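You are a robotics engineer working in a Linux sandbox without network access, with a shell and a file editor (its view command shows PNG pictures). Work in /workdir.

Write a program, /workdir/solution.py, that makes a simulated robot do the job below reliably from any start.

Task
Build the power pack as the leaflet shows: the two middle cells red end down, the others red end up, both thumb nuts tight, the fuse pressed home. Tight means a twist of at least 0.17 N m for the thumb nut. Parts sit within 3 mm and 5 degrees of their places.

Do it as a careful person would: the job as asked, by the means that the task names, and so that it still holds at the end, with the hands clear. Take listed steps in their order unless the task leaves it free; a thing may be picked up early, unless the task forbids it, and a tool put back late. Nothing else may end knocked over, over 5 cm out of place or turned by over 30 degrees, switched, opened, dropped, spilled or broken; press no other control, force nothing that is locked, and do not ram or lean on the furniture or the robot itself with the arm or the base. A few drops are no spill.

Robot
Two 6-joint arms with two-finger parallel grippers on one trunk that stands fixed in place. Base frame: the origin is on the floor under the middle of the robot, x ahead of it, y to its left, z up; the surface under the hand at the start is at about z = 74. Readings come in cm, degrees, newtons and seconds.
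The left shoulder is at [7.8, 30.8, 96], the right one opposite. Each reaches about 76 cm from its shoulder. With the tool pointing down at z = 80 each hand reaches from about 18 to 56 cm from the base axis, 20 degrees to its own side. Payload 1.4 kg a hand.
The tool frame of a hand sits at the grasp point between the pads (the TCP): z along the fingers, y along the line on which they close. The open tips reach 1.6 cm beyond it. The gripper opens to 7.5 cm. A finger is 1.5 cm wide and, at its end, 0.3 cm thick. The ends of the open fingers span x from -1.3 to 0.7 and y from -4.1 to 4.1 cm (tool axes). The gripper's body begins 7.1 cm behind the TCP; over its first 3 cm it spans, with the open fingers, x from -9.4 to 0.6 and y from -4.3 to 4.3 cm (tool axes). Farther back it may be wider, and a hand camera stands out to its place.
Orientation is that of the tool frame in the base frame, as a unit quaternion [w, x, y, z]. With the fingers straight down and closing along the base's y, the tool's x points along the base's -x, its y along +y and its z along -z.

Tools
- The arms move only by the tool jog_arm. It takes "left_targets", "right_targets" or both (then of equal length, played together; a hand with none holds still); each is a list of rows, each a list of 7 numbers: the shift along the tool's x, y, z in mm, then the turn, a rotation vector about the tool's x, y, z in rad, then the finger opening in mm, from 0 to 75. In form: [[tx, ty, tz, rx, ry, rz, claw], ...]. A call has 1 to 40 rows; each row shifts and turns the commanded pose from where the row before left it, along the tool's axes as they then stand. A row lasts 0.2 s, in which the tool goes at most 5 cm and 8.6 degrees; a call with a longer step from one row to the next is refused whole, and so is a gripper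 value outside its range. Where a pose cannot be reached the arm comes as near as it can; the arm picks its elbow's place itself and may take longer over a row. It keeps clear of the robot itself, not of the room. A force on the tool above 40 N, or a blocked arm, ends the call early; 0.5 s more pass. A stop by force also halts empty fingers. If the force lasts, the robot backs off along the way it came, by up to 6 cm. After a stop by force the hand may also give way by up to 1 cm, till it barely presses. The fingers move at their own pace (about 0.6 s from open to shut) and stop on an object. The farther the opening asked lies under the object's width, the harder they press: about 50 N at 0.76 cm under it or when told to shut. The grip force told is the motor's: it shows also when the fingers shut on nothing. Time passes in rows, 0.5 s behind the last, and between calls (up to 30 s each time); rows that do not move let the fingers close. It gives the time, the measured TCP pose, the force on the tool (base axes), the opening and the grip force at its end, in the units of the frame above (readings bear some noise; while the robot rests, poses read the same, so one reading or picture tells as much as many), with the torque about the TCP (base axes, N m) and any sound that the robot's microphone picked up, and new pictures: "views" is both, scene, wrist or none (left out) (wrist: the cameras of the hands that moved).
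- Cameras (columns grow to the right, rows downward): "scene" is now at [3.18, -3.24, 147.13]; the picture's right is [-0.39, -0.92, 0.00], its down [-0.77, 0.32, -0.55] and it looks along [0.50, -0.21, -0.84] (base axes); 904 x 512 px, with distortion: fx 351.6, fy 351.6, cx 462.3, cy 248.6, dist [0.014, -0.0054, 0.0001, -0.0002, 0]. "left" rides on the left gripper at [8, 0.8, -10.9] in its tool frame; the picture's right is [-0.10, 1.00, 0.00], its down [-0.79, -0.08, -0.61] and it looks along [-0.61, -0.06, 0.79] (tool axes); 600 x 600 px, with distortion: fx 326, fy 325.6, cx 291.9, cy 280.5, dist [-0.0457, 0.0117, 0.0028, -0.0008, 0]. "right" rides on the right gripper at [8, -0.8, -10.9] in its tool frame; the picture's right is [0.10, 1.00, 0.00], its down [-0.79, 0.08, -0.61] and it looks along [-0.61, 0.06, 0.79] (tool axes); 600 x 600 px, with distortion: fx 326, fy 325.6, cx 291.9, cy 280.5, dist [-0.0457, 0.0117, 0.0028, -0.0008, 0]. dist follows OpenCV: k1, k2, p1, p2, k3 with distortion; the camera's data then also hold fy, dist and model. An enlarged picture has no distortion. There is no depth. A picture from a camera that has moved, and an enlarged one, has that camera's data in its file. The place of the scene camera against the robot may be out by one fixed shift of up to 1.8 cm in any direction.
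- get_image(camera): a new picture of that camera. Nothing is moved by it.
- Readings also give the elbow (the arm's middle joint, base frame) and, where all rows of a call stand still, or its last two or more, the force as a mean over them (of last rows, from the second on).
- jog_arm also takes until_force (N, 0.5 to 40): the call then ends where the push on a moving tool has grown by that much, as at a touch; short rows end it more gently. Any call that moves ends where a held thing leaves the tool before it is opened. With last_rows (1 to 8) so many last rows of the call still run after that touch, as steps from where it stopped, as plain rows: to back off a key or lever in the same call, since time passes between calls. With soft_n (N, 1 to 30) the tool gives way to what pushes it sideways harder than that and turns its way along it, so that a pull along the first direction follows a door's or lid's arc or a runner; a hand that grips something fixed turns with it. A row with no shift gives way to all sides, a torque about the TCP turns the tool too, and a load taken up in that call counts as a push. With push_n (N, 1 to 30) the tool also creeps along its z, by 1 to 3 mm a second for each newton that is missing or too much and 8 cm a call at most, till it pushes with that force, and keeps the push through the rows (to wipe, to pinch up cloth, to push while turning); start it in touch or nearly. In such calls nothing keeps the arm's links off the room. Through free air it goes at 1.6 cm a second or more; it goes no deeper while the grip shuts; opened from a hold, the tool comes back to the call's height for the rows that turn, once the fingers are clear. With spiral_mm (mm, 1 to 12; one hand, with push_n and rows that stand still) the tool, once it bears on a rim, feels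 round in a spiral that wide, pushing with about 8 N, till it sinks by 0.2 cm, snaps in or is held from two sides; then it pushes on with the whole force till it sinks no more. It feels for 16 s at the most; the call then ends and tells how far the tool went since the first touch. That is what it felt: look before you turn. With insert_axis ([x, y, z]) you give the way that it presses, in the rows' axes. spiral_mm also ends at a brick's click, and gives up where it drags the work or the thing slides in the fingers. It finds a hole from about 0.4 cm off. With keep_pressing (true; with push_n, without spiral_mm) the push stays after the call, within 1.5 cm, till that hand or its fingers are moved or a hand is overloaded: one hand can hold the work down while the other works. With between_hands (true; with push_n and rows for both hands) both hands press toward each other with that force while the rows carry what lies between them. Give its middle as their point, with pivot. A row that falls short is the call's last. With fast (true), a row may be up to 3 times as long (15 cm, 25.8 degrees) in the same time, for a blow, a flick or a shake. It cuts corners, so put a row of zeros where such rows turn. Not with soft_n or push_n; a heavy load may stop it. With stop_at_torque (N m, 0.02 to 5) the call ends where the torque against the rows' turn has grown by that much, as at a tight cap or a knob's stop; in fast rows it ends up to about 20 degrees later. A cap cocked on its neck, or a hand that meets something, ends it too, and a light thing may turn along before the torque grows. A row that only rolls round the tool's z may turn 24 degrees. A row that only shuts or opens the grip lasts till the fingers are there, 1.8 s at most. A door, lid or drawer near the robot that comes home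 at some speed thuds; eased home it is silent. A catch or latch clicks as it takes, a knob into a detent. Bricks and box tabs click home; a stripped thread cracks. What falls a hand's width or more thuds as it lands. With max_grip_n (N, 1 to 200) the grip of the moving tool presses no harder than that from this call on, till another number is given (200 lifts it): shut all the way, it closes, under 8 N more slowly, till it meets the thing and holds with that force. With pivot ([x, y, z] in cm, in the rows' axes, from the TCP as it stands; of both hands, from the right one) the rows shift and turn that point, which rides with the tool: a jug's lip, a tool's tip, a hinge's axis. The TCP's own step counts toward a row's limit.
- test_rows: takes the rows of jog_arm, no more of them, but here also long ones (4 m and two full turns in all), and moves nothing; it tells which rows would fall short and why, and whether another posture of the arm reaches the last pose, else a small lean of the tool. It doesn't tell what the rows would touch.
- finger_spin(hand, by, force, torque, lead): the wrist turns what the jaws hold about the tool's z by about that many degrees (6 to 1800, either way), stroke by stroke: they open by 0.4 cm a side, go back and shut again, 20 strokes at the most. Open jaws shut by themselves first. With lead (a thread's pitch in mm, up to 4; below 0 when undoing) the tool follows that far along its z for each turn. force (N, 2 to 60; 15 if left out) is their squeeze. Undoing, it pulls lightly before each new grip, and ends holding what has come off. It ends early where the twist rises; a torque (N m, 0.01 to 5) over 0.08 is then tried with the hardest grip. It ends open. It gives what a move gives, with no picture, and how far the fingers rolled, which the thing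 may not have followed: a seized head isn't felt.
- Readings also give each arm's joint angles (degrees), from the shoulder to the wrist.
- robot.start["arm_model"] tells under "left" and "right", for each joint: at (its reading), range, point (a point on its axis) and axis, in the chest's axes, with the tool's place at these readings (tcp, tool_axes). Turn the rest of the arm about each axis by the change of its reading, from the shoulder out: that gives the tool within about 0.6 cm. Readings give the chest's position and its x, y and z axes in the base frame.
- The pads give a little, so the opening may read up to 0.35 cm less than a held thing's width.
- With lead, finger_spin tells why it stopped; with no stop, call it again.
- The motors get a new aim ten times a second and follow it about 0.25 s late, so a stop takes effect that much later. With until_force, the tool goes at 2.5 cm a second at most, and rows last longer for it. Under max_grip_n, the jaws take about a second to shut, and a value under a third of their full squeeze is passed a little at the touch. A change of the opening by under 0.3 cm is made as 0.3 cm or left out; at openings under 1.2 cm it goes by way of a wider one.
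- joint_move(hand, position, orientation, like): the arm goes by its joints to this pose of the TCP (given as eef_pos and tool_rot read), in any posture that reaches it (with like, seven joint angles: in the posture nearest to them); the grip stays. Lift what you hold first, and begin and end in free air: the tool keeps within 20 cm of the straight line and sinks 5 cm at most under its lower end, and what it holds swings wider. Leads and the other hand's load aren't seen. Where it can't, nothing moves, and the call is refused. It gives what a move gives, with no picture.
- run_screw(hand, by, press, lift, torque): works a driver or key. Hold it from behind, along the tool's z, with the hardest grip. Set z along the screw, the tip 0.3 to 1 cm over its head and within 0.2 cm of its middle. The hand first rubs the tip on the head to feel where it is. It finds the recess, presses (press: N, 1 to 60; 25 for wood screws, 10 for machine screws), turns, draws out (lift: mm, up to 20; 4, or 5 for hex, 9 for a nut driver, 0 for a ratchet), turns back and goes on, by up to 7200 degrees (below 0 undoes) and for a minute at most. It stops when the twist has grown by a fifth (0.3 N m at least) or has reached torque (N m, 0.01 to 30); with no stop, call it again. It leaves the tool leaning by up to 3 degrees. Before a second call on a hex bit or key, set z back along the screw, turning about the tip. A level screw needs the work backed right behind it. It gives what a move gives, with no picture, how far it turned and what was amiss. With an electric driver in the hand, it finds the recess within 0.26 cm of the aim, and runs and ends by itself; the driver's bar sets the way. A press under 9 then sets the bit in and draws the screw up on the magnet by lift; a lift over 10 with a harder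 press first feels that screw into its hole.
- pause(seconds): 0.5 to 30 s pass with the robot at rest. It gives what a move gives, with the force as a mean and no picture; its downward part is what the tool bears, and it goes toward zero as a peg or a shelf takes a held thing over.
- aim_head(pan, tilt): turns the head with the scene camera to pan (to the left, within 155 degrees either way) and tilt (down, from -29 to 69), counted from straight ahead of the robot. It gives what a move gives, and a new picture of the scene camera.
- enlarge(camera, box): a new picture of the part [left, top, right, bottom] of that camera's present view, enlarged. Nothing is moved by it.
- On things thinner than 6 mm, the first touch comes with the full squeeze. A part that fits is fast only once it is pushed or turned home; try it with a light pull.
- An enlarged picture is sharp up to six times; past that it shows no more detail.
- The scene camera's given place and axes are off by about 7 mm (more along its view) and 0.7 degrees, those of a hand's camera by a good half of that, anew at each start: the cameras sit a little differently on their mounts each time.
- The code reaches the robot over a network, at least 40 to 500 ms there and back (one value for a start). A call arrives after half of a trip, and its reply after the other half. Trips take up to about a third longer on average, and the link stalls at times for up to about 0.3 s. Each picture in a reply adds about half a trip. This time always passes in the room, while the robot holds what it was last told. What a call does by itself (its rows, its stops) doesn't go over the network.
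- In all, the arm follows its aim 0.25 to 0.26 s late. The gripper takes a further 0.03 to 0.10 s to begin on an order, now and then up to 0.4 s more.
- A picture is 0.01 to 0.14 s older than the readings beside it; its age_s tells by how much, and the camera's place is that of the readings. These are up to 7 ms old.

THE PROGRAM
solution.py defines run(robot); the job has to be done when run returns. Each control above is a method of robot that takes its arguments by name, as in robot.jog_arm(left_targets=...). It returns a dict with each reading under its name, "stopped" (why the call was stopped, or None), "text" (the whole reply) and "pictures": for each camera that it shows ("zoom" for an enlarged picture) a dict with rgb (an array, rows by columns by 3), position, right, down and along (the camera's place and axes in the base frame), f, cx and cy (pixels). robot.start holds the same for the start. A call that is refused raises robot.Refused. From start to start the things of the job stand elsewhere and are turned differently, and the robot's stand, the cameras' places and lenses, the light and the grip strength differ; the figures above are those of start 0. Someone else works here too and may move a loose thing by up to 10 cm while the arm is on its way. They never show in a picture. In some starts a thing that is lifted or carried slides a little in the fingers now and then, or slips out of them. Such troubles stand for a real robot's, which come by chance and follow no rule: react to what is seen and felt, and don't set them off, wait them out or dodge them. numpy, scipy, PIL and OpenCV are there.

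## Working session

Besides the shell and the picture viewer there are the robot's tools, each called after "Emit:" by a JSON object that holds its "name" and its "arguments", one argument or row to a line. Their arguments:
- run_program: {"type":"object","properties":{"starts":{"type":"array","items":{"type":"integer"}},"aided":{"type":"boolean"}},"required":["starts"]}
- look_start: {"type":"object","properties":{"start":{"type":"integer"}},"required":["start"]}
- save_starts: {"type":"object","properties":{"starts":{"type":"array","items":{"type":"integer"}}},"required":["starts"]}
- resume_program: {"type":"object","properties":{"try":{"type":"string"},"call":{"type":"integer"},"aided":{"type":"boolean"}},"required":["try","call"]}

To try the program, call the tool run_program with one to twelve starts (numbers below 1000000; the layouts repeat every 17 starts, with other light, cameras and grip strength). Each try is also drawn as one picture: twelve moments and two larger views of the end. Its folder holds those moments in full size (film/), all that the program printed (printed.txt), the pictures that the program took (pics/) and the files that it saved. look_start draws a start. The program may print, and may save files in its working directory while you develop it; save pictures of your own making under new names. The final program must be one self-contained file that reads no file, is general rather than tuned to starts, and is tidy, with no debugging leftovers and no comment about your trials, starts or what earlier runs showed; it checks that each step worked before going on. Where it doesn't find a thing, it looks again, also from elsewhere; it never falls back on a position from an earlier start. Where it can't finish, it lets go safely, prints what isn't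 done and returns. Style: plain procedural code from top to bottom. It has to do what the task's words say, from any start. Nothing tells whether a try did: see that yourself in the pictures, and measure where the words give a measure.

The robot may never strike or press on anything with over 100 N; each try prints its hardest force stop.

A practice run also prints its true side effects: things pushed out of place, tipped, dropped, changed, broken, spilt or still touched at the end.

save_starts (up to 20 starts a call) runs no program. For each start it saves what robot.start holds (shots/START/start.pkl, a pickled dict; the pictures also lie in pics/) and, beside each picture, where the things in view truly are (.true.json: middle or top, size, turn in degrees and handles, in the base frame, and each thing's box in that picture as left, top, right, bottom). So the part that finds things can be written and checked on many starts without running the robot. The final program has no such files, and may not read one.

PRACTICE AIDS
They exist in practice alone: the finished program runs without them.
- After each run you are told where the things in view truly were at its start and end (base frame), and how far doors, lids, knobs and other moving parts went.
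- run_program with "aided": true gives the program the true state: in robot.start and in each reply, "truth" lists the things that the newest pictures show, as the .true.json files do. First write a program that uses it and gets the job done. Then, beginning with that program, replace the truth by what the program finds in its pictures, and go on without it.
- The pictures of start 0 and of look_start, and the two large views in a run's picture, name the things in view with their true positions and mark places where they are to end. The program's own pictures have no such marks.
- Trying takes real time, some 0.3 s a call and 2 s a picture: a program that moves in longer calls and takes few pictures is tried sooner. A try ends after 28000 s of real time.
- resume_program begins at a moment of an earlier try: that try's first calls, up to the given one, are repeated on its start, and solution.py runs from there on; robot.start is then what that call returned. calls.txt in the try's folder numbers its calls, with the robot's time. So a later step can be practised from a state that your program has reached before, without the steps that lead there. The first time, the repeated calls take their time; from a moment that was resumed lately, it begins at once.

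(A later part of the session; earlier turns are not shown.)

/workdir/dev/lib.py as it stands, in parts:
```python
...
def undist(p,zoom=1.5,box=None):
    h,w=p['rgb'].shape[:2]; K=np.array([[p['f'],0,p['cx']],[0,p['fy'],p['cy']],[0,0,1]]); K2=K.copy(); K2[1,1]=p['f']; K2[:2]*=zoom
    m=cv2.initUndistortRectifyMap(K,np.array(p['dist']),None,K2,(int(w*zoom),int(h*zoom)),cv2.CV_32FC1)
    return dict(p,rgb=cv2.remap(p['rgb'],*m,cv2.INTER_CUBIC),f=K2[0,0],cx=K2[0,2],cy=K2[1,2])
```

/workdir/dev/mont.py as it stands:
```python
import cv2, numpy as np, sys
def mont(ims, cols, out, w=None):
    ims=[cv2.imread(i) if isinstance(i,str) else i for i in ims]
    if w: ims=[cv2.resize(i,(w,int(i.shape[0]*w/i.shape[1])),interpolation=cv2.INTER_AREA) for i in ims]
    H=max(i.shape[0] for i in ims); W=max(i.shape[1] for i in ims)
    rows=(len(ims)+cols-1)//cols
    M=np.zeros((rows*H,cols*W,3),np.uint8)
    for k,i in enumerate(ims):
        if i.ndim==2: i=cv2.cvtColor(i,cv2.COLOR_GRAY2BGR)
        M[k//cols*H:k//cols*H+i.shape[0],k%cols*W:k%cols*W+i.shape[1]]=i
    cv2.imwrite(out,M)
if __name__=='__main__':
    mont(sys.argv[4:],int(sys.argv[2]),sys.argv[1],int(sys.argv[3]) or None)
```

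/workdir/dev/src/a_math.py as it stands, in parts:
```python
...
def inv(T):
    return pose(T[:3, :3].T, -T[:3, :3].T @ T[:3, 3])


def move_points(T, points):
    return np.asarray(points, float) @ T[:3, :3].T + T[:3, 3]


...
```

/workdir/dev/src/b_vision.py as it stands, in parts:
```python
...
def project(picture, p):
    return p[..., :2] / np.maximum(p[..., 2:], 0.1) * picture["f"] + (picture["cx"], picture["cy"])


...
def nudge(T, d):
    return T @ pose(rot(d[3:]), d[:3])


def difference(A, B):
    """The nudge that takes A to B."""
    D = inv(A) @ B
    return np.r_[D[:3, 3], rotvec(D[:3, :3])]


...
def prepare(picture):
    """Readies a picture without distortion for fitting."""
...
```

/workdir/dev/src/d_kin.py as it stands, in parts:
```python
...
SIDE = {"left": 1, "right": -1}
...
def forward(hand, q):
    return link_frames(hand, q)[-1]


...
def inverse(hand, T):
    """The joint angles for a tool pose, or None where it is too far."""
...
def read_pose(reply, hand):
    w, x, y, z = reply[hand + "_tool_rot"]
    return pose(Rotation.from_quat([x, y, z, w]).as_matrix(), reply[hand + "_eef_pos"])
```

View /workdir/start0/pics/000_scene.png

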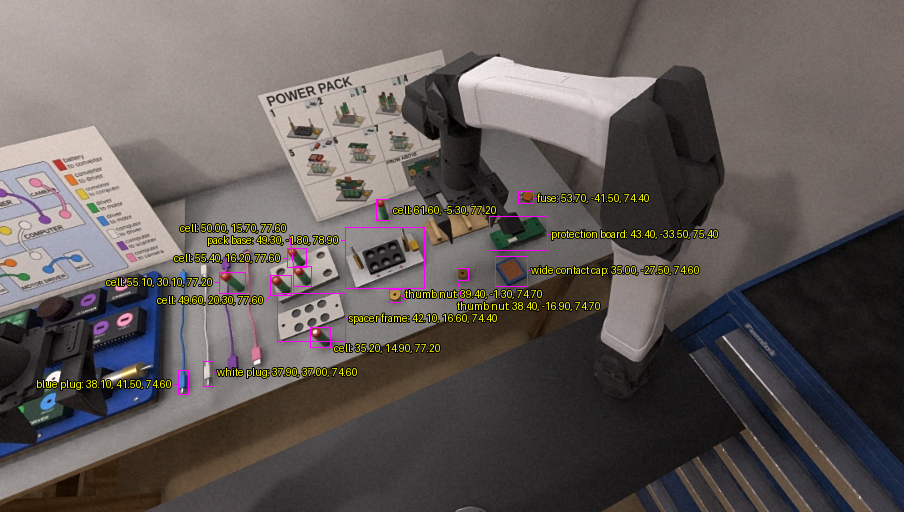

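```bash
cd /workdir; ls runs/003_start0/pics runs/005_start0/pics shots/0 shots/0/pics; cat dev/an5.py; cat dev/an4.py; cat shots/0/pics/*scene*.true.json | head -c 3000
```

```text
runs/003_start0/pics:
000_left.json
000_left.png
000_right.json
000_right.png
000_scene.json
000_scene.png
002_scene.json
002_scene.png
003_zoom.json
003_zoom.png
004_zoom.json
004_zoom.png
005_zoom.json
005_zoom.png
006_zoom.json
006_zoom.png
007_zoom.json
007_zoom.png
008_zoom.json
008_zoom.png
009_zoom.json
009_zoom.png
010_zoom.json
010_zoom.png

runs/005_start0/pics:
000_left.json
000_left.png
000_right.json
000_right.png
000_scene.json
000_scene.png
001_right.json
001_right.png
002_right.json
002_right.png
004_right.json
004_right.png
005_right.json
005_right.png
007_right.json
007_right.png
010_left.json
010_left.png
011_left.json
011_left.png
013_left.json
013_left.png
014_left.json
014_left.png
017_scene.json
017_scene.png
018_right.json
018_right.png
018_scene.json
018_scene.png
019_zoom.json
019_zoom.png
020_right.json
020_right.png
020_scene.json
020_scene.png
021_zoom.json
021_zoom.png
022_right.json
022_right.png
022_scene.json
022_scene.png
023_zoom.json
023_zoom.png
024_right.json
024_right.png
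024_scene.json
024_scene.png
025_zoom.json
025_zoom.png
026_right.json
026_right.png
026_scene.json
026_scene.png
027_zoom.json
027_zoom.png
028_right.json
028_right.png
028_scene.json
028_scene.png
029_zoom.json
029_zoom.png

shots/0:
pics
start.pkl

shots/0/pics:
000_left.json
000_left.png
000_left.true.json
000_right.json
000_right.png
000_right.true.json
000_scene.json
000_scene.png
000_scene.true.json
from dims import *
def make(p):
    lv=[(1.6,p['a0'],p['a1'],p['at'],p['au']),(0,p['b0'],p['b1'],p['bt'],p['bu']),(-1.5,p['c0'],p['c1'],p['ct'],p['cu']),(-4,p['d0'],p['d1'],p['dt'],p['du'])]
    return [hull([(x,s*(3.745+y),z) for z,x0,x1,t,u in L for x,y in ((x0,0),(x1,0),(x0,u),(x1,t))],'black') for s in (-1,1) for L in zip(lv,lv[1:])]
p0=dict(a0=-.6,a1=.6,at=.25,au=.25,b0=-2.1,b1=.62,bt=.65,bu=.65,c0=-3.5,c1=.65,ct=1.2,cu=1.2,d0=-5.7,d1=.7,dt=2.4,du=2.4)
V=[];S=make(p0)
for s in range(17):
    d=pickle.load(open(f'/workdir/shots/{s}/start.pkl','rb'))
    for h in SIDE:
        pic=prepare(undist(d['pictures'][h])); T0=inv(pic['frame'])@read_pose(d,h)
        g=np.arange(-.8,.81,.1); sh=np.array([(a,b,c) for a in g for b in g for c in (-.5,0,.5)])
        T=search(pic,S,[T0],sh,slack=.12,keep=1)[0][1]
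        T,sc,n=refine(pic,S,T,T0,(.5,.5,.5,.2,.2,.2))
        V.append(dict(pic=pic,T=T,T0=T0,G=[],spread=(.5,.5,.5,.02,.02,.02)))
p=fit_dims(make,p0,V,[k for k in p0 if k not in ('a1',)],iters=5,prior=.3)
S=make(p);D=[]
for v in V:
    T,sc,n=refine(v['pic'],S,v['T'],v['T0'],(.5,.5,.5,.2,.2,.2),reach=.2); v['T']=T; D.append([*difference(v['T0'],T)[:3],sc])
D=np.array(D); print(D[[0,1,28,29]],D[::2].mean(0),D[1::2].mean(0),D.std(0),D[:,3].min())
mont([overlay(v['pic'],[(S,v['T'])],gamma=.6) for v in V[:4]],2,'a.png')
from dims import *
for run in ('004_start0','006_start14','006_start0'):
    L=pickle.load(open(f'/workdir/runs/{run}/log.pkl','rb'))
    for h in SIDE:
        X=[];Y=[]
        for l in L:
            if l['h']!=h or 'cmd' not in l or l['tag']=='pre': continue
            q=inverse(h,read_pose(l['r'],h)); c=l['cmd'] if l['cmd'].ndim==1 else inverse(h,l['cmd'])
            J=jacobian(h,q); tau=np.degrees(J[:3]).T@l['r'][h+'_force']/100+J[3:].T@l['r'][h+'_ft_torque']
            X.append(c-q);Y.append(tau)
        if not X: continue
        X=np.array(X);Y=np.array(Y)
        f=[np.polyfit(X[:,j],Y[:,j],1) for j in range(6)]
        print(run,h,'Nm/rad',np.degrees([a[0] for a in f]),'bias',np.array([a[1] for a in f]),'res',np.array([np.std(Y[:,j]-np.polyval(f[j],X[:,j])) for j in range(6)]))
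# base again
exec(open('an2.py').read().split('p0=')[0].replace('prism(outline_box(8.2, 4.5), 0, p[\'t\'], "grey", bevel=p[\'b\'], step=0.3)','prism(outline_box(p["px"], p["py"]), p["t"]-.01, p["t"], "white", step=0.3)'))
p0=dict(col=2.7,row=1.7,post=5.6,t=1.1,px=8.15,py=4.45,bx=4.3,by=3.1,br=.4,bz=2.4,hr=.98,yx=.78,yy=1.28,yc=7.4,yz=2.2,dr=.62,dz=1.2,hex=.65,ph=.5236,hz=6.2,rod=.29,top=9.9,my=-3.84,ml=.41,mw=.1)
out=pickle.load(open('an2.pkl','rb')); V=[]
for run,res in out.items():
    L=pickle.load(open(f'/workdir/runs/{run}/log.pkl','rb'))
    for r in res:
        pic=prepare(L[r['i']]['r']['pictures']['zoom'])
        V.append(dict(pic=pic,T=r['T'],G=placed(gripper_shape(7.5,0.5),inv(pic['frame'])@r['tool']),r=r))
p=fit_dims(make,p0,V[::2],[k for k in p0 if k not in('col','top','ph')],iters=3)
S=make(p)
for v in V: v['r']['T']=refine(v['pic'],S,v['T'],v['T'],(2,2,2,5,5,5),v['G'],reach=0.3)[0]
pickle.dump(out,open('an2.pkl','wb'))
{"time_s": 0.0, "things": [{"name": "pack base", "centre": [49.3, -1.8, 78.9], "size": [16.4, 9.0, 9.9], "yaw": -88.0, "tilt": 0, "foot_top_z": [74.0, 83.9], "box": [345, 227, 424, 288]}, {"name": "cell", "centre": [55.1, 30.1, 77.2], "size": [1.8, 1.8, 6.5], "yaw": -114.0, "tilt": 0, "foot_top_z": [74.0, 80.5], "box": [219, 272, 245, 293]}, {"name": "cell", "centre": [55.4, 16.2, 77.6], "size": [1.8, 1.8, 6.5], "yaw": -85.0, "tilt": 0, "foot_top_z": [74.4, 80.9], "box": [287, 248, 306, 267]}, {"name": "cell", "centre": [61.6, -5.3, 77.2], "size": [1.8, 1.8, 6.5], "yaw": -59.0, "tilt": 0, "foot_top_z": [74.0, 80.5], "box": [376, 199, 389, 220]}, {"name": "cell", "centre": [49.6, 20.3, 77.6], "size": [1.8, 1.8, 6.5], "yaw": -85.0, "tilt": 0, "foot_top_z": [74.4, 80.9], "box": [270, 275, 291, 295]}, {"name": "cell", "centre": [50.0, 15.7, 77.6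], "size": [1.8, 1.8, 6.5], "yaw": -85.0, "tilt": 0, "foot_top_z": [74.4, 80.9], "box": [293, 266, 311, 286]}, {"name": "cell", "centre": [35.2, 14.9, 77.2], "size": [1.8, 1.8, 6.5], "yaw": -122.0, "tilt": 0, "foot_top_z": [74.0, 80.5], "box": [310, 327, 330, 347]}, {"name": "spacer frame", "centre": [42.1, 16.6, 74.4], "size": [13.2, 5.9, 0.8], "yaw": -90.0, "tilt": 0, "foot_top_z": [74.0, 74.8], "box": [277, 293, 345, 341]}, {"name": "wide contact cap", "centre": [35.0, -27.5, 74.6], "size": [5.2, 5.9, 1.2], "yaw": -86.0, "tilt": 0, "foot_top_z": [74.0, 75.2], "box": [495, 256, 527, 286]}, {"name": "narrow contact cap", "centre": [60.2, -35.5, 74.6], "size": [2.5, 5.9, 1.2], "yaw": -81.0, "tilt": 0, "foot_top_z": [74.0, 75.2]}, {"name": "protection board", "centre": [43.4, -33.5, 75.4], "size": [13.2, 5.0, 2.9], "yaw": -89.0, "tilt": 0, "foot_top_z": [74.0, 76.9], "box": [489, 216, 547, 250]}, {"name": "thumb nut", "centre": [39.4, -1.3, 74.7], "size": [2.4, 2.4, 1.4], "yaw": -172.0, "tilt": 0, "foot_top_z": [74.0, 75.4], "box": [389, 289, 401, 302]}, {"name": "thumb nut", "centre": [38.4, -16.9, 74.7], "size": [2.4, 2.4, 1.4], "yaw": 147.0, "tilt": 0, "foot_top_z": [74.0, 75.4], "box": [457, 268, 468, 280]}, {"name": "fuse", "centre": [53.7, -41.5, 74.4], "size": [2.9, 0.9, 3.3], "yaw": -51.0, "tilt": 90, "foot_top_z": [74.0, 74.9], "box": [518, 191, 533, 203]}, {"name": "blue plug", "centre": [38.1, 41.5, 74.6], "size": [1.2, 1.2, 4.6], "yaw": -90.0, "tilt": 90, "foot_top_z": [74.0, 75.2], "box": [178, 370, 188, 394]}, {"name": "white plug", "centre": [37.9, 37.0, 74.6], "size": [1.2, 1.2, 5.0], "yaw": -90.0, "tilt": 90, "foot_top_z": [74.0, 75.2], "box": [203, 361, 213, 386]}]}
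```

```bash
cd /workdir; cat > dev/layouts.py <<'E'
import json,glob
def things(s):
    T={}
    out=[]
    for c in ('scene','left','right'):
        for t in json.load(open(f'/workdir/shots/{s}/pics/000_{c}.true.json'))['things']:
            k=(t['name'],tuple(t.get('centre',t.get('top',()))))
            if k not in T: T[k]=t; out.append(t)
    return out
if __name__=='__main__':
  for s in range(17):
    th=things(s)
    short={'pack base':'B','cell':'c','spacer frame':'F','wide contact cap':'W','narrow contact cap':'N','protection board':'P','thumb nut':'n','fuse':'f'}
    print(s,' '.join('%s(%.0f,%.0f%s)'%(short.get(t['name'],t['name']),*t['centre'][:2],(',%d'%t['yaw'] if t['name'] not in('cell','thumb nut') else '')+(',t%d'%t['tilt'] if t['tilt'] and t['name']!='fuse' else '')+('h' if t['name']=='cell' and t['centre'][2]>77.4 else '')) for t in th if 'plug' not in t['name']))
E
python3 dev/layouts.py
```

```text
0 B(49,-2,-88) c(55,30) c(55,16h) c(62,-5) c(50,20h) c(50,16h) c(35,15) F(42,17,-90) W(35,-28,-86) N(60,-36,-81) P(43,-34,-89) n(39,-1) n(38,-17) f(54,-42,-51)
1 B(50,-12,-14) c(59,6) c(50,7h) c(49,2h) c(45,12h) c(45,8h) c(31,-11) F(35,6,-90) W(36,-19,-31) N(48,-48,-46) P(59,-38,-176,t31) n(32,-6) n(34,-33) f(38,-40,47)
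2 B(45,-0,173) c(40,26) c(46,16h) c(46,12h) c(41,21h) c(41,16h) c(26,-7) F(32,15,-80) W(53,-19,66) N(30,-14,-133) P(40,-24,-176,t31) n(29,-24) n(29,4) f(24,-16,172) cell holder(43,16,-92)
3 B(44,-2,-5) c(54,18) c(43,14h) c(45,10h) c(36,16h) c(38,12h) c(26,-17) F(27,12,-101) W(33,-35,83) N(30,-21,84) P(48,-27,157,t8) n(29,-9) n(24,-28) f(43,-16,-83) board rest(44,-30,-88) cell holder(40,13,-66)
4 B(54,-0,159) c(59,25) c(55,15h) c(55,10h) c(50,19h) c(50,15h) c(34,-8) F(38,17,-108) W(52,-40,2) N(34,-15,-119) P(55,-17,160) n(39,6) n(41,-6) f(41,-31,-139)
5 B(60,-2,-84) c(65,15) c(60,15) c(55,12h) c(41,24) c(50,17h) c(34,8) F(34,19,93) W(41,-29,-71) N(54,-36,173) P(42,10,76) n(43,-11) n(41,-16) f(34,-13,-175)
6 B(50,-2,-90) c(60,24) c(55,17h) c(59,-3) c(47,25) c(50,17h) c(35,-8) F(38,16,-115) W(61,-10,108) N(36,-22,117) P(52,-19,-97) n(36,2) n(40,1) f(43,-22,-153)
7 B(50,-0,-82) c(63,22) c(57,17h) c(60,7) c(51,21h) c(51,17h) c(40,0) F(41,17,-88) W(40,-24,-51) N(34,10,-9) P(59,-32,-124) n(36,-10) n(37,-4) f(39,-16,-76)
8 B(46,-2,-90) c(60,15) c(50,17h) c(60,7) c(45,26) c(44,17h) c(36,1) F(34,22,178) W(56,-14,-17) N(36,-24,45) P(55,-31,-88) n(32,-14) n(33,-8) f(36,-35,116) board rest(47,-22,-90) cell holder(47,17,-90)
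9 B(37,-3,-87) c(38,26) c(44,13h) c(43,9h) c(40,19h) c(39,14h) c(26,-0) F(24,18,-92) W(47,-7,167) N(29,-16,83) P(35,-40,-60) n(21,3) n(30,-27) f(48,-25,-97) board rest(37,-22,-90) cell holder(41,14,-102)
10 B(56,1,165) c(65,24) c(54,16h) c(54,11h) c(41,22) c(48,16h) c(44,-10) F(38,13,-105) W(39,-17,149) N(42,-27,-54) P(62,-18,-89) n(42,-3) n(37,-1) f(34,-25,-119)
11 B(56,0,-167) c(64,23) c(57,17h) c(57,12h) c(53,22h) c(52,17h) c(37,-0) F(41,15,-93) W(45,-20,151) N(62,-13,8) P(44,-33,-72) n(34,-24) n(38,-6) f(48,-16,114)
12 B(47,-3,-95) c(59,20) c(51,17h) c(58,3) c(44,18h) c(46,14h) c(35,3) F(33,18,-99) W(37,-23,-159) N(57,-3,3) P(51,-23,164,t27) n(31,-12) n(36,-13) f(40,-36,-25)
13 B(50,-6,-135) c(58,10) c(49,12h) c(49,8h) c(44,17h) c(44,13h) c(29,-8) F(31,9,-100) W(31,-39,-83) P(36,-24,-116) n(36,-3) n(38,-12) f(54,-18,7)
14 B(34,-0,-90) c(47,15) c(43,15) c(46,4) c(35,22h) c(35,17h) c(35,12h) F(23,15,-74) W(37,-34,98) N(45,-4,-157) P(35,-20,-31,t4) n(21,-3) n(23,-7) f(22,-31,-86) board rest(33,-20,-101) cell holder(37,17,-90)
15 B(59,-2,86) c(65,12) c(57,16h) c(55,12h) c(53,22h) c(51,18h) c(38,-7) F(41,16,-88) W(38,-16,-53) N(38,-24,103) P(50,-40,-39) n(50,2) n(45,4) f(53,-15,14) board rest(48,-20,-93)
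16 B(52,-2,-134) c(55,15) c(49,18h) c(49,13h) c(44,23h) c(44,18h) c(31,-0) F(31,10,-93) W(49,-38,151) N(33,-38,166) P(56,-22,-85) n(40,-23) n(38,5) f(31,-29,133)
```

```bash
cd /workdir; python3 dev/mont.py dev/a.png 2 900 runs/003_start0/pics/002_scene.png runs/003_start0/pics/003_zoom.png runs/003_start0/pics/004_zoom.png runs/003_start0/pics/005_zoom.png runs/003_start0/pics/006_zoom.png runs/003_start0/pics/007_zoom.png
```

```text
(no output)
```

View /workdir/dev/a.png

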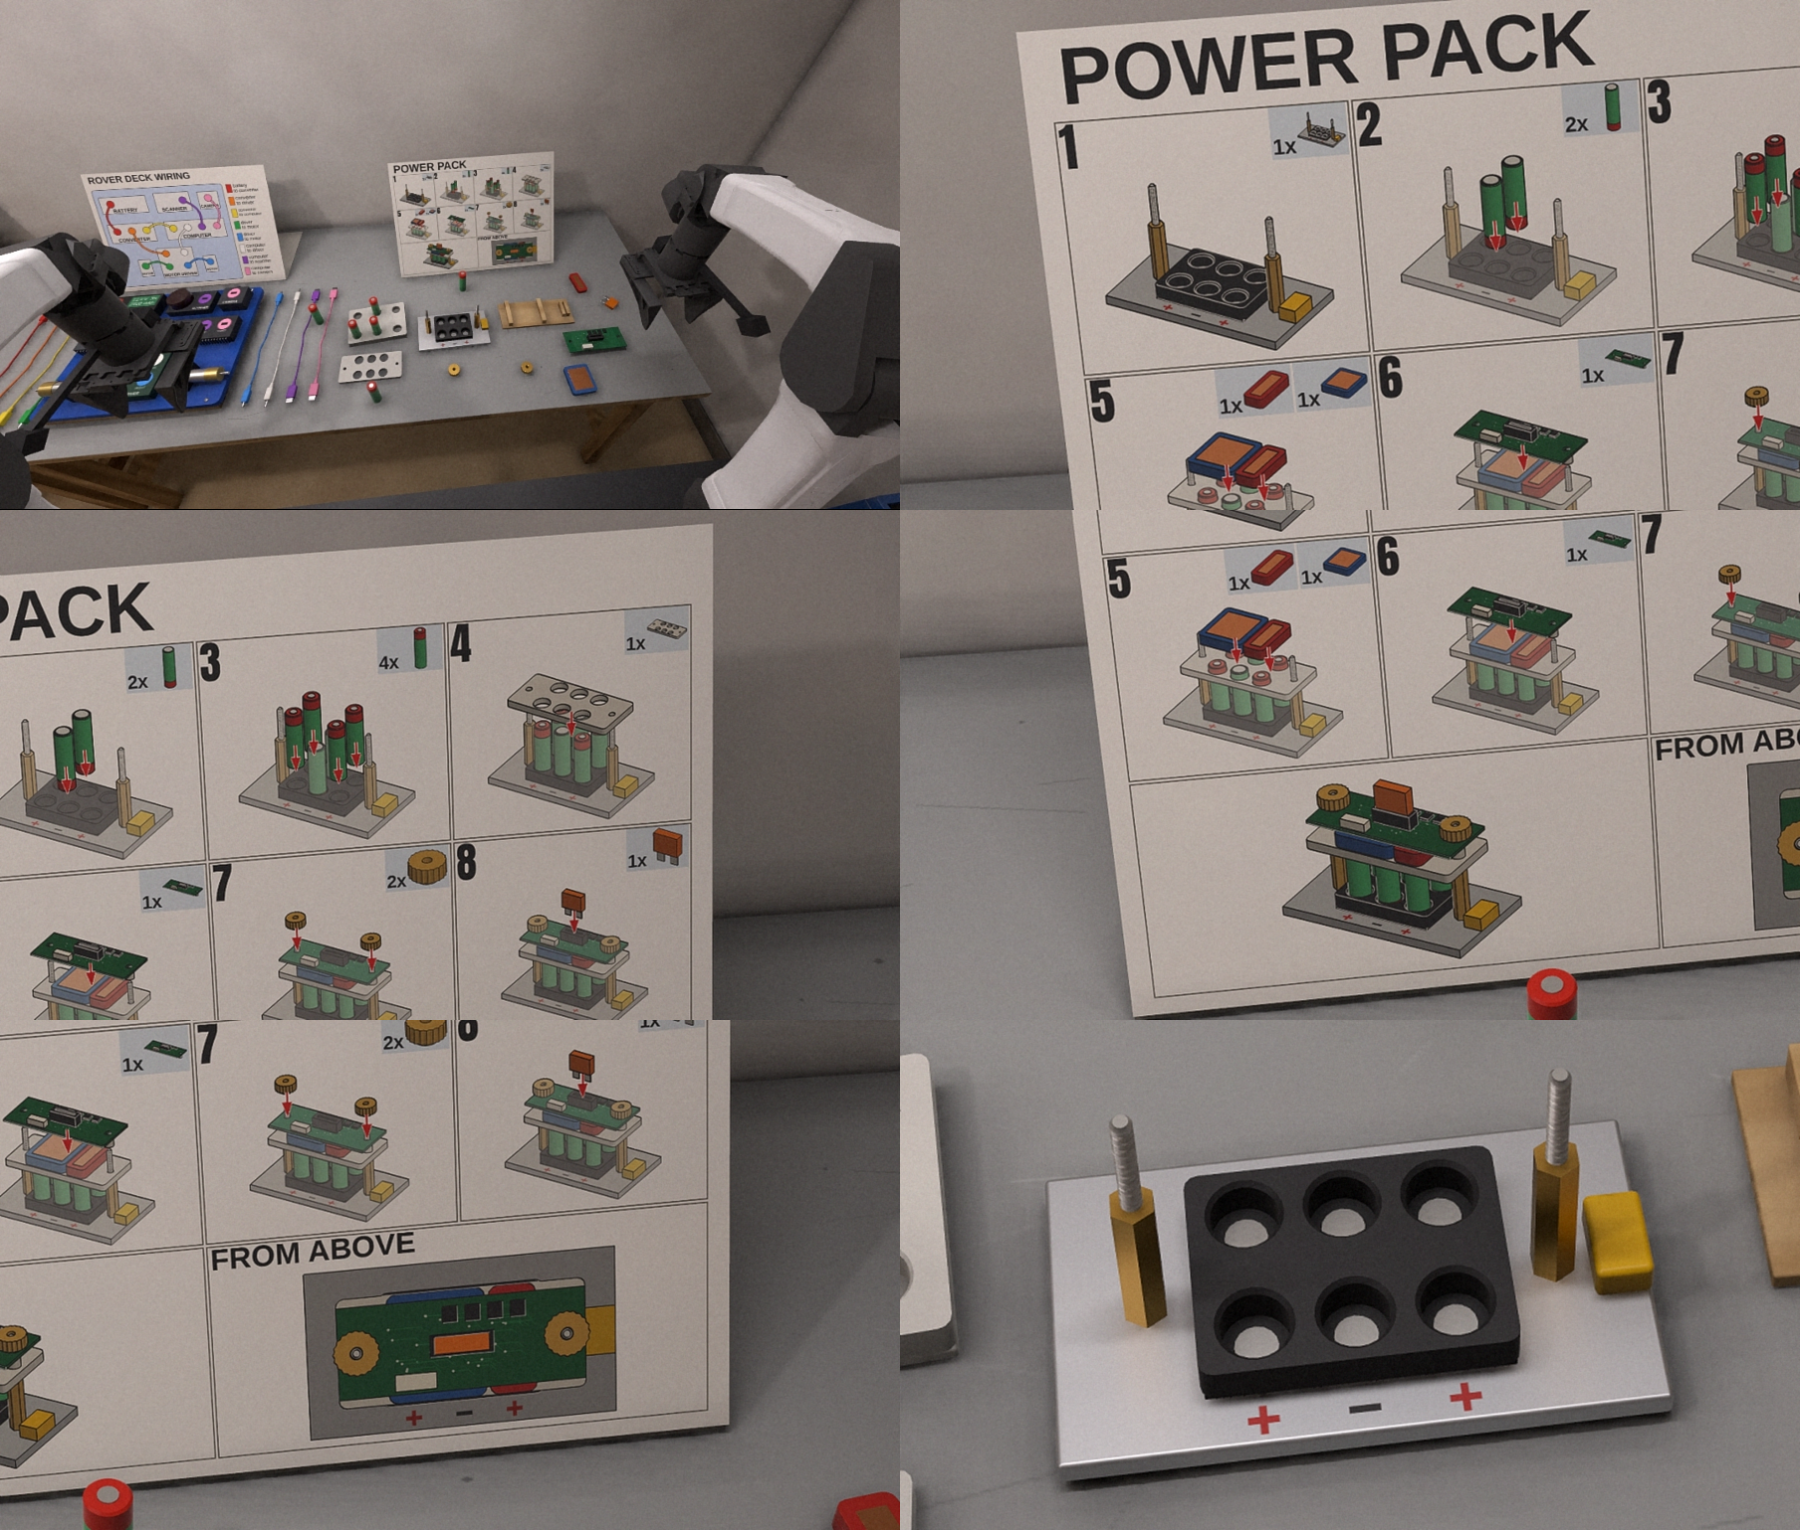

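```bash
cd /workdir/dev; cat > an6.py <<'E'
from dims import *
ims=[];acc={h:[] for h in SIDE}
for s in range(17):
    d=pickle.load(open(f'/workdir/shots/{s}/start.pkl','rb'))
    for h in SIDE:
        p=d['pictures'][h]
        if s in (0,3): 
            pic=prepare(undist(p)); ims.append((255*(np.clip(pic['image'],0,255)/255)**.55).astype(np.uint8)[250:750,50:850,::-1].copy())
        if s<4: print(s,h,p['f'],p['cx'],p['cy'],(inv(read_pose(d,h))@prepare(p)['frame'])[:3].round(3).tolist(),d[h+'_grip_width'])
mont(ims,2,'a.png')
E
python3 an6.py
```

```text
0 left 326.0 291.9 280.5 [[-0.097, -0.787, -0.609, 7.94], [0.995, -0.077, -0.06, 0.793], [0.001, -0.612, 0.791, -11.021]] 7.49
0 right 326.0 291.9 280.5 [[0.098, -0.787, -0.609, 7.986], [0.995, 0.078, 0.058, -0.873], [0.002, -0.612, 0.791, -10.93]] 7.49
1 left 326.0 291.9 280.5 [[-0.097, -0.786, -0.611, 8.015], [0.995, -0.077, -0.06, 0.693], [0.001, -0.614, 0.789, -10.989]] 7.5
1 right 326.0 291.9 280.5 [[0.096, -0.787, -0.609, 8.07], [0.995, 0.075, 0.06, -0.81], [-0.001, -0.612, 0.791, -10.969]] 7.5
2 left 326.0 291.9 280.5 [[-0.097, -0.787, -0.609, 8.0], [0.995, -0.077, -0.059, 0.87], [-0.001, -0.612, 0.791, -11.03]] 7.51
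2 right 326.0 291.9 280.5 [[0.097, -0.787, -0.61, 7.896], [0.995, 0.076, 0.06, -0.777], [-0.0, -0.613, 0.79, -10.969]] 7.51
3 left 326.0 291.9 280.5 [[-0.098, -0.786, -0.61, 8.003], [0.995, -0.078, -0.06, 0.853], [-0.0, -0.613, 0.79, -11.024]] 7.5
3 right 326.0 291.9 280.5 [[0.098, -0.786, -0.61, 7.883], [0.995, 0.079, 0.059, -0.751], [0.002, -0.613, 0.79, -10.927]] 7.5
```

View /workdir/dev/a.png

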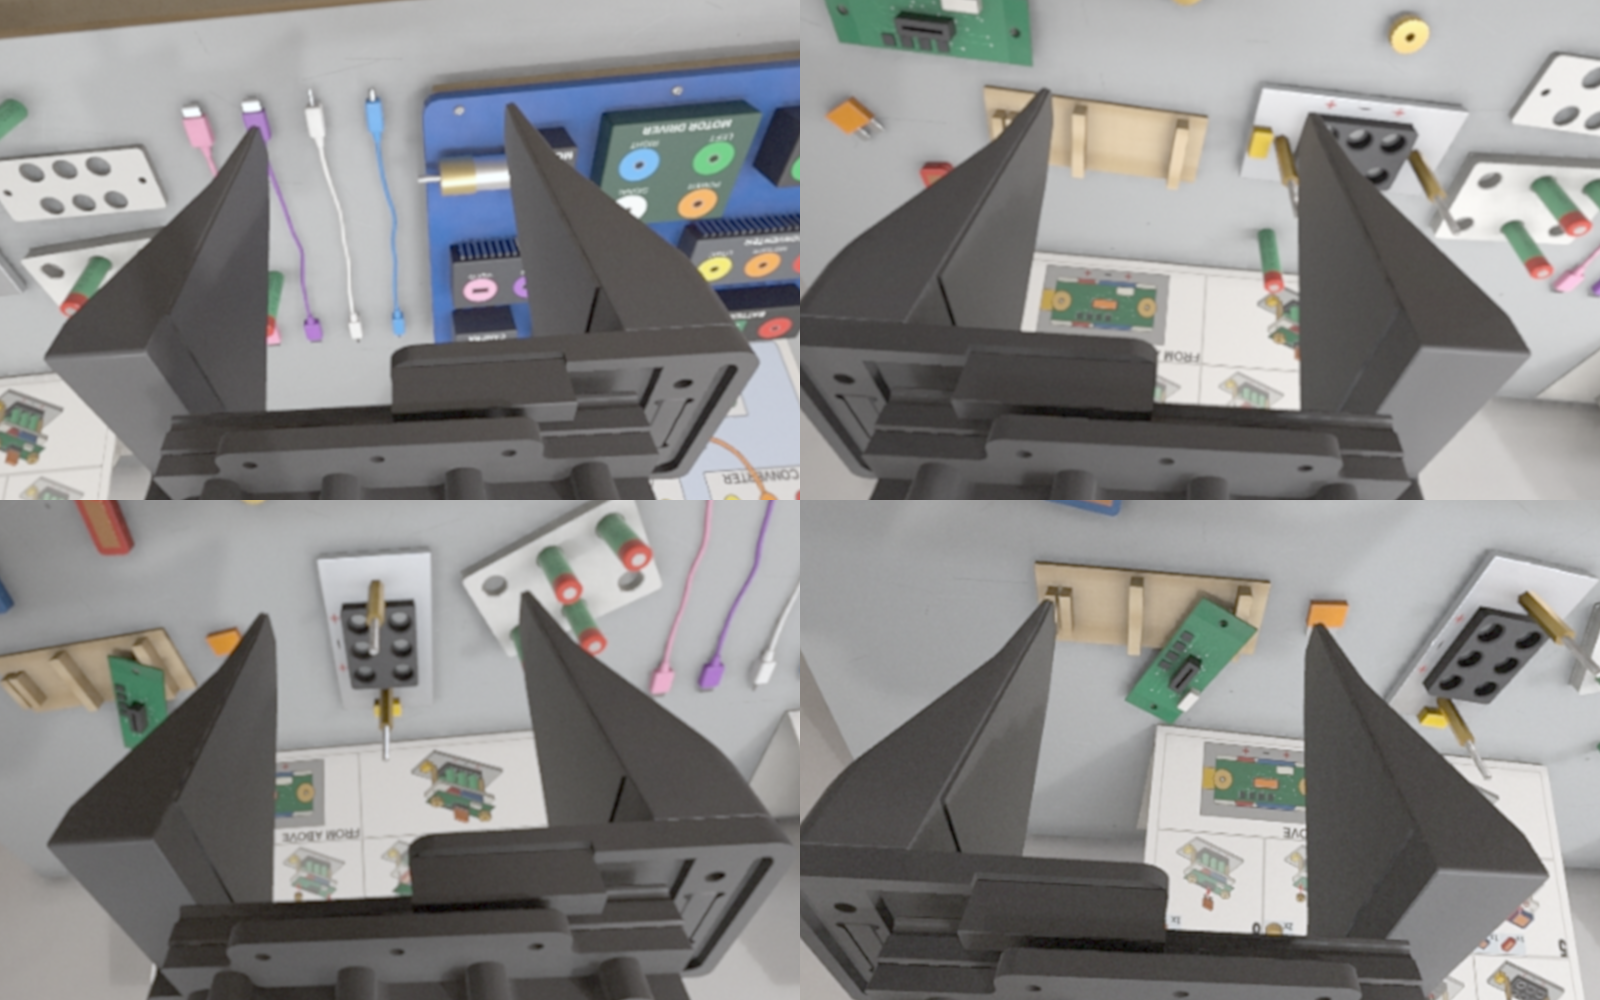

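```bash
cd /workdir/dev; cat an3.py; sed -n 1,40p an2.py
```

```text
from lib import *
from scipy.optimize import least_squares
out=pickle.load(open('an2.pkl','rb'))
def grav(h,q):
    F=link_frames(h,q); m=[(1,(0,0,13),1.4),(2,(-5,0,12),1.0),(3,(0,0,5),.45),(4,(0,0,2),.4),(5,(0,0,7),.7)]
    t=np.zeros(6)
    for k,c,w in m:
        c=move_points(F[k],c)
        for j in range(k+1): t[j]+=np.cross(c-F[j][:3,3],(0,0,-w*.0981))@F[j][:3,AXES[j]]
    return t
for run,res in out.items():
  for h in SIDE:
    R=[r for r in res if r['h']==h]
    Q=[inverse(h,r['tool']) for r in R]; Gv=[grav(h,q) for q in Q]
    for mode in ('off','off+sag','off+sag+back'):
        def f(x):
            e=[]
            for r,q,g in zip(R,Q,Gv):
                dq=x[:6]+x[12:18]*g*('sag' in mode)-x[18:24]*np.sign(r['lead'])*('back' in mode)
                C=forward(h,q+dq)@nudge(inv(r['tool'])@r['frame'],np.r_[x[6:9],np.radians(x[9:12])])
                W=nudge(r['W'],np.r_[x[24:26],0,0,0,np.radians(x[26])])
                d=difference(C@r['T'],W); e+=[*d[:3]/.05,*np.degrees(d[3:])/.3]
            return np.r_[e,x[:6]/4,x[6:9]/.3,x[9:12]/.3,x[12:18]/.5,x[18:24]/.3,x[24:26]/.03,x[26]/.3]
        s=least_squares(f,np.zeros(27),loss='soft_l1'); e=s.fun[:6*len(R)].reshape(-1,6)
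        print(run,h,mode,'rms mm',e[:,:3].std(0)*.5,'deg',e[:,3:].std(0)*.3)
        if mode!='off': print('   off',s.x[:6],'cam',s.x[6:12],'sag',s.x[12:18],'back',s.x[18:24])
from dims import *
def make(p):
    S=[(i*p['col'],j*p['row']) for i in (0,-1,1) for j in (1,-1)]; PS=[(-p['post'],0),(p['post'],0)]
    B=[prism(outline_box(8.2, 4.5), 0, p['t'], "grey", bevel=p['b'], step=0.3),
        prism(outline_box(p['bx'], p['by'], p['br']), p['t'], p['bz'], "black", [(x, y, p['hr']) for x, y in S]),
        prism(outline_box(p['yx'], p['yy'], 0.15, (p['yc'], 0)), p['t'], p['yz'], "brass", bevel=0.12)]
    B += [decal(outline_disc(p['dr'], at), p['dz'], "white") for at in S]
    B += [prism(outline_disc(p['hex'], at, 6,p['ph']), p['t'], p['hz'], "brass") for at in PS]
    B += [prism(outline_disc(p['rod'], at, 16), p['hz'], p['top'], "grey", bevel=0.08) for at in PS]
    B += [decal(outline_box(a,b,at=(x,p['my'])),p['t'],'red') for x in (-p['col'],p['col']) for a,b in ((p['ml'],p['mw']),(p['mw'],p['ml']))]
    return B
p0=dict(col=2.7,row=1.7,post=5.6,t=1.0,b=.08,bx=4.25,by=3.15,br=.4,bz=2.3,hr=.98,yx=.8,yy=1.2,yc=7.4,yz=2.2,dr=.6,dz=1.2,hex=.62,ph=0,hz=6.3,rod=.29,top=9.9,my=-3.82,ml=.43,mw=.1)
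out=pickle.load(open('an1.pkl','rb')); V=[]
for run,res in out.items():
    L=pickle.load(open(f'/workdir/runs/{run}/log.pkl','rb'))
    for r in res:
        pic=prepare(L[r['i']]['r']['pictures']['zoom'])
        V.append(dict(pic=pic,T=r['T'],G=placed(gripper_shape(7.5,0.5),inv(pic['frame'])@r['tool']),r=r))
p=fit_dims(make,p0,V[::2],list(p0),iters=6)
S=make(p)
for v in V: v['r']['T']=refine(v['pic'],S,v['T'],v['T'],(2,2,2,5,5,5),v['G'],reach=0.3)[0]
pickle.dump(out,open('an2.pkl','wb'))
mont([overlay(v['pic'],[(S,v['r']['T'])],v['G'],scale=2) for v in (V[2],V[4])],2,'a.png')
```

```bash
cd /workdir/dev; cat > an6.py <<'E'
from dims import *
from scipy.optimize import least_squares
out=pickle.load(open('an2.pkl','rb')); res_=[];ims=[]
for run,res in out.items():
  L=pickle.load(open(f'/workdir/runs/{run}/log.pkl','rb'))
  for h in SIDE:
    R=[r for r in res if r['h']==h]; Q=[inverse(h,r['tool']) for r in R]
    M0=inv(R[0]['tool'])@R[0]['frame']
    def f(x):
        e=[]
        for r,q in zip(R,Q):
            C=forward(h,q+x[:6])@nudge(M0,np.r_[x[6:9],np.radians(x[9:12])])
            W=nudge(r['W'],np.r_[x[12:14],0,0,0,np.radians(x[14])])
            d=difference(C@r['T'],W); e+=[*d[:3]/.05,*np.degrees(d[3:])/.3]
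        return np.r_[e,x[:6]/4,x[6:9]/.3,x[9:12]/.3,x[12:14]/.03,x[14]/.3]
    s=least_squares(f,np.zeros(15),loss='soft_l1'); x=s.x
    M=nudge(M0,np.r_[x[6:9],np.radians(x[9:12])])
    print(run,h,x[:12],M[:3,3],np.sqrt(np.diag(np.linalg.inv(s.jac.T@s.jac)))[6:12], np.std([(inv(r['tool'])@r['frame'])[:3,3] for r in R],0))
    P=[prepare(L[r['i']]['r']['pictures']['zoom']) for r in R]
    img=np.percentile([p['image'] for p in P],70,axis=0).astype(np.float32)
    pic=dict(P[0],image=img); res_.append(dict(h=h,M=M,M0=M0,pic=pic))
    im=(255*(np.clip(img,0,255)/255)**.7).astype(np.uint8)[...,::-1].copy()
    for sy in (-1,1):
        for xx in np.arange(-6,1.1,1):
            for zz in np.arange(-5,2.1,1):
                u=project(pic,move_points(inv(M),[xx,sy*3.745,zz])); cv2.circle(im,tuple((u*16).astype(int)),20,(0,0,255) if xx==0 or zz==0 else (0,255,255),-1,cv2.LINE_AA,4)
    ims.append(im[200:])
pickle.dump(res_,open('an6.pkl','wb'))
mont(ims,2,'a.png',800)
E
python3 an6.py
```

```text
006_start14 left [ 0.25 -0.32  1.14 -4.18  0.99 -1.22 -0.02  0.08  0.14  0.07  0.28  0.18] [  7.77   0.74 -10.95] [0.1  0.07 0.08 0.09 0.25 0.31] [0.05 0.03 0.02]
006_start14 right [-1.38  0.34  0.86  2.41 -1.19 -1.09  0.22  0.22 -0.39 -0.22 -0.09 -0.13] [  8.08  -0.68 -11.41] [0.09 0.06 0.06 0.12 0.21 0.27] [0.03 0.06 0.02]
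006_start0 left [-0.59  0.37 -0.22  0.81 -3.07 -0.66  0.04  0.14 -0.44  0.42  0.24  0.14] [  8.05   0.82 -11.39] [0.1  0.07 0.08 0.12 0.24 0.29] [0.04 0.04 0.02]
006_start0 right [ 0.71  0.14  0.11 -2.03  1.23 -2.9   0.46  0.52 -0.13 -0.39 -0.28 -0.42] [  7.82  -0.37 -11.4 ] [0.13 0.05 0.06 0.11 0.35 0.46] [0.06 0.03 0.02]
```

View /workdir/dev/a.png

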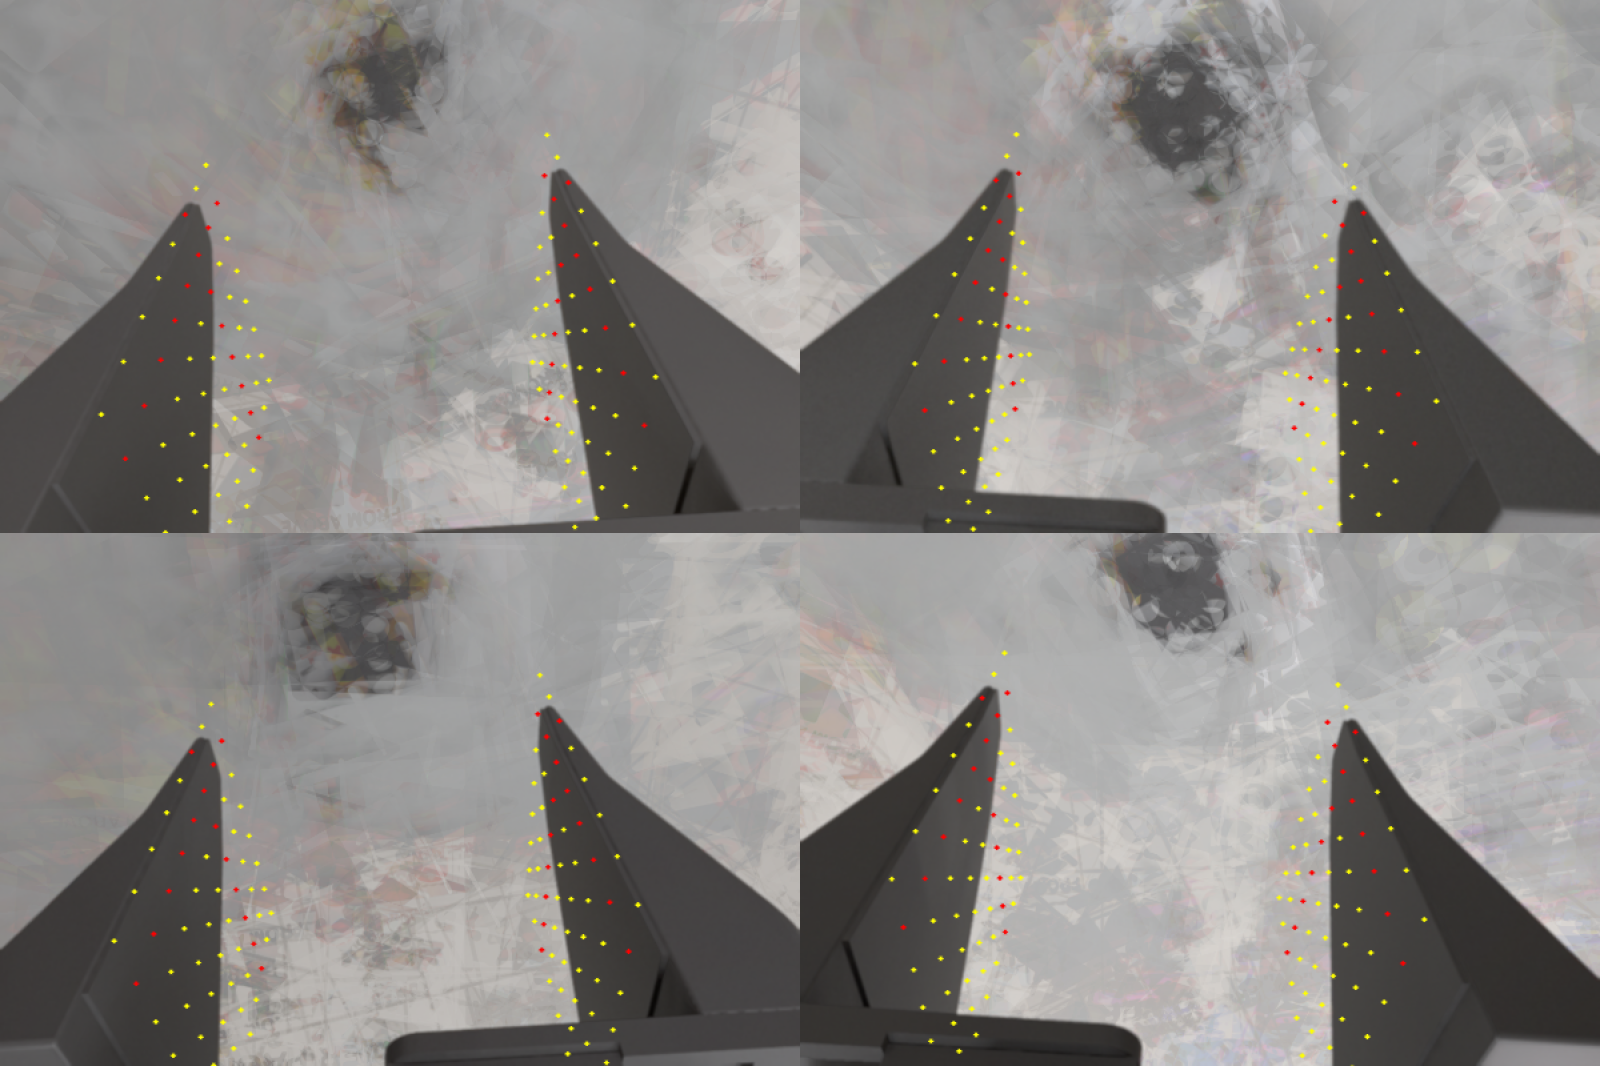

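```bash
cd /workdir/dev; cat > an7.py <<'E'
from dims import *
L=pickle.load(open('/workdir/runs/005_start0/log.pkl','rb'))
ims=[]
for l in L:
    r=l['r'] if isinstance(l,dict) else l[-1]
    for h in SIDE:
        if h in r.get('pictures',{}) and len(ims)<6 and h=='right':
            pic=prepare(undist(r['pictures'][h],3)); print(l.get('tag') if isinstance(l,dict) else l[0],h,r[h+'_grip_width'],pic['f'],pic['cx'],pic['cy'])
            ims.append((255*(np.clip(pic['image'],0,255)/255)**.6).astype(np.uint8)[600:1000,500:1300,::-1].copy())
mont(ims,2,'a.png')
E
python3 an7.py
```

```text
view right 7.49 978.0 875.6999999999999 841.5
view right 7.49 978.0 875.6999999999999 841.5
view right 7.49 978.0 875.6999999999999 841.5
view right 7.49 978.0 875.6999999999999 841.5
view right 7.49 978.0 875.6999999999999 841.5
grip right 7.49 978.0 875.6999999999999 841.5
```

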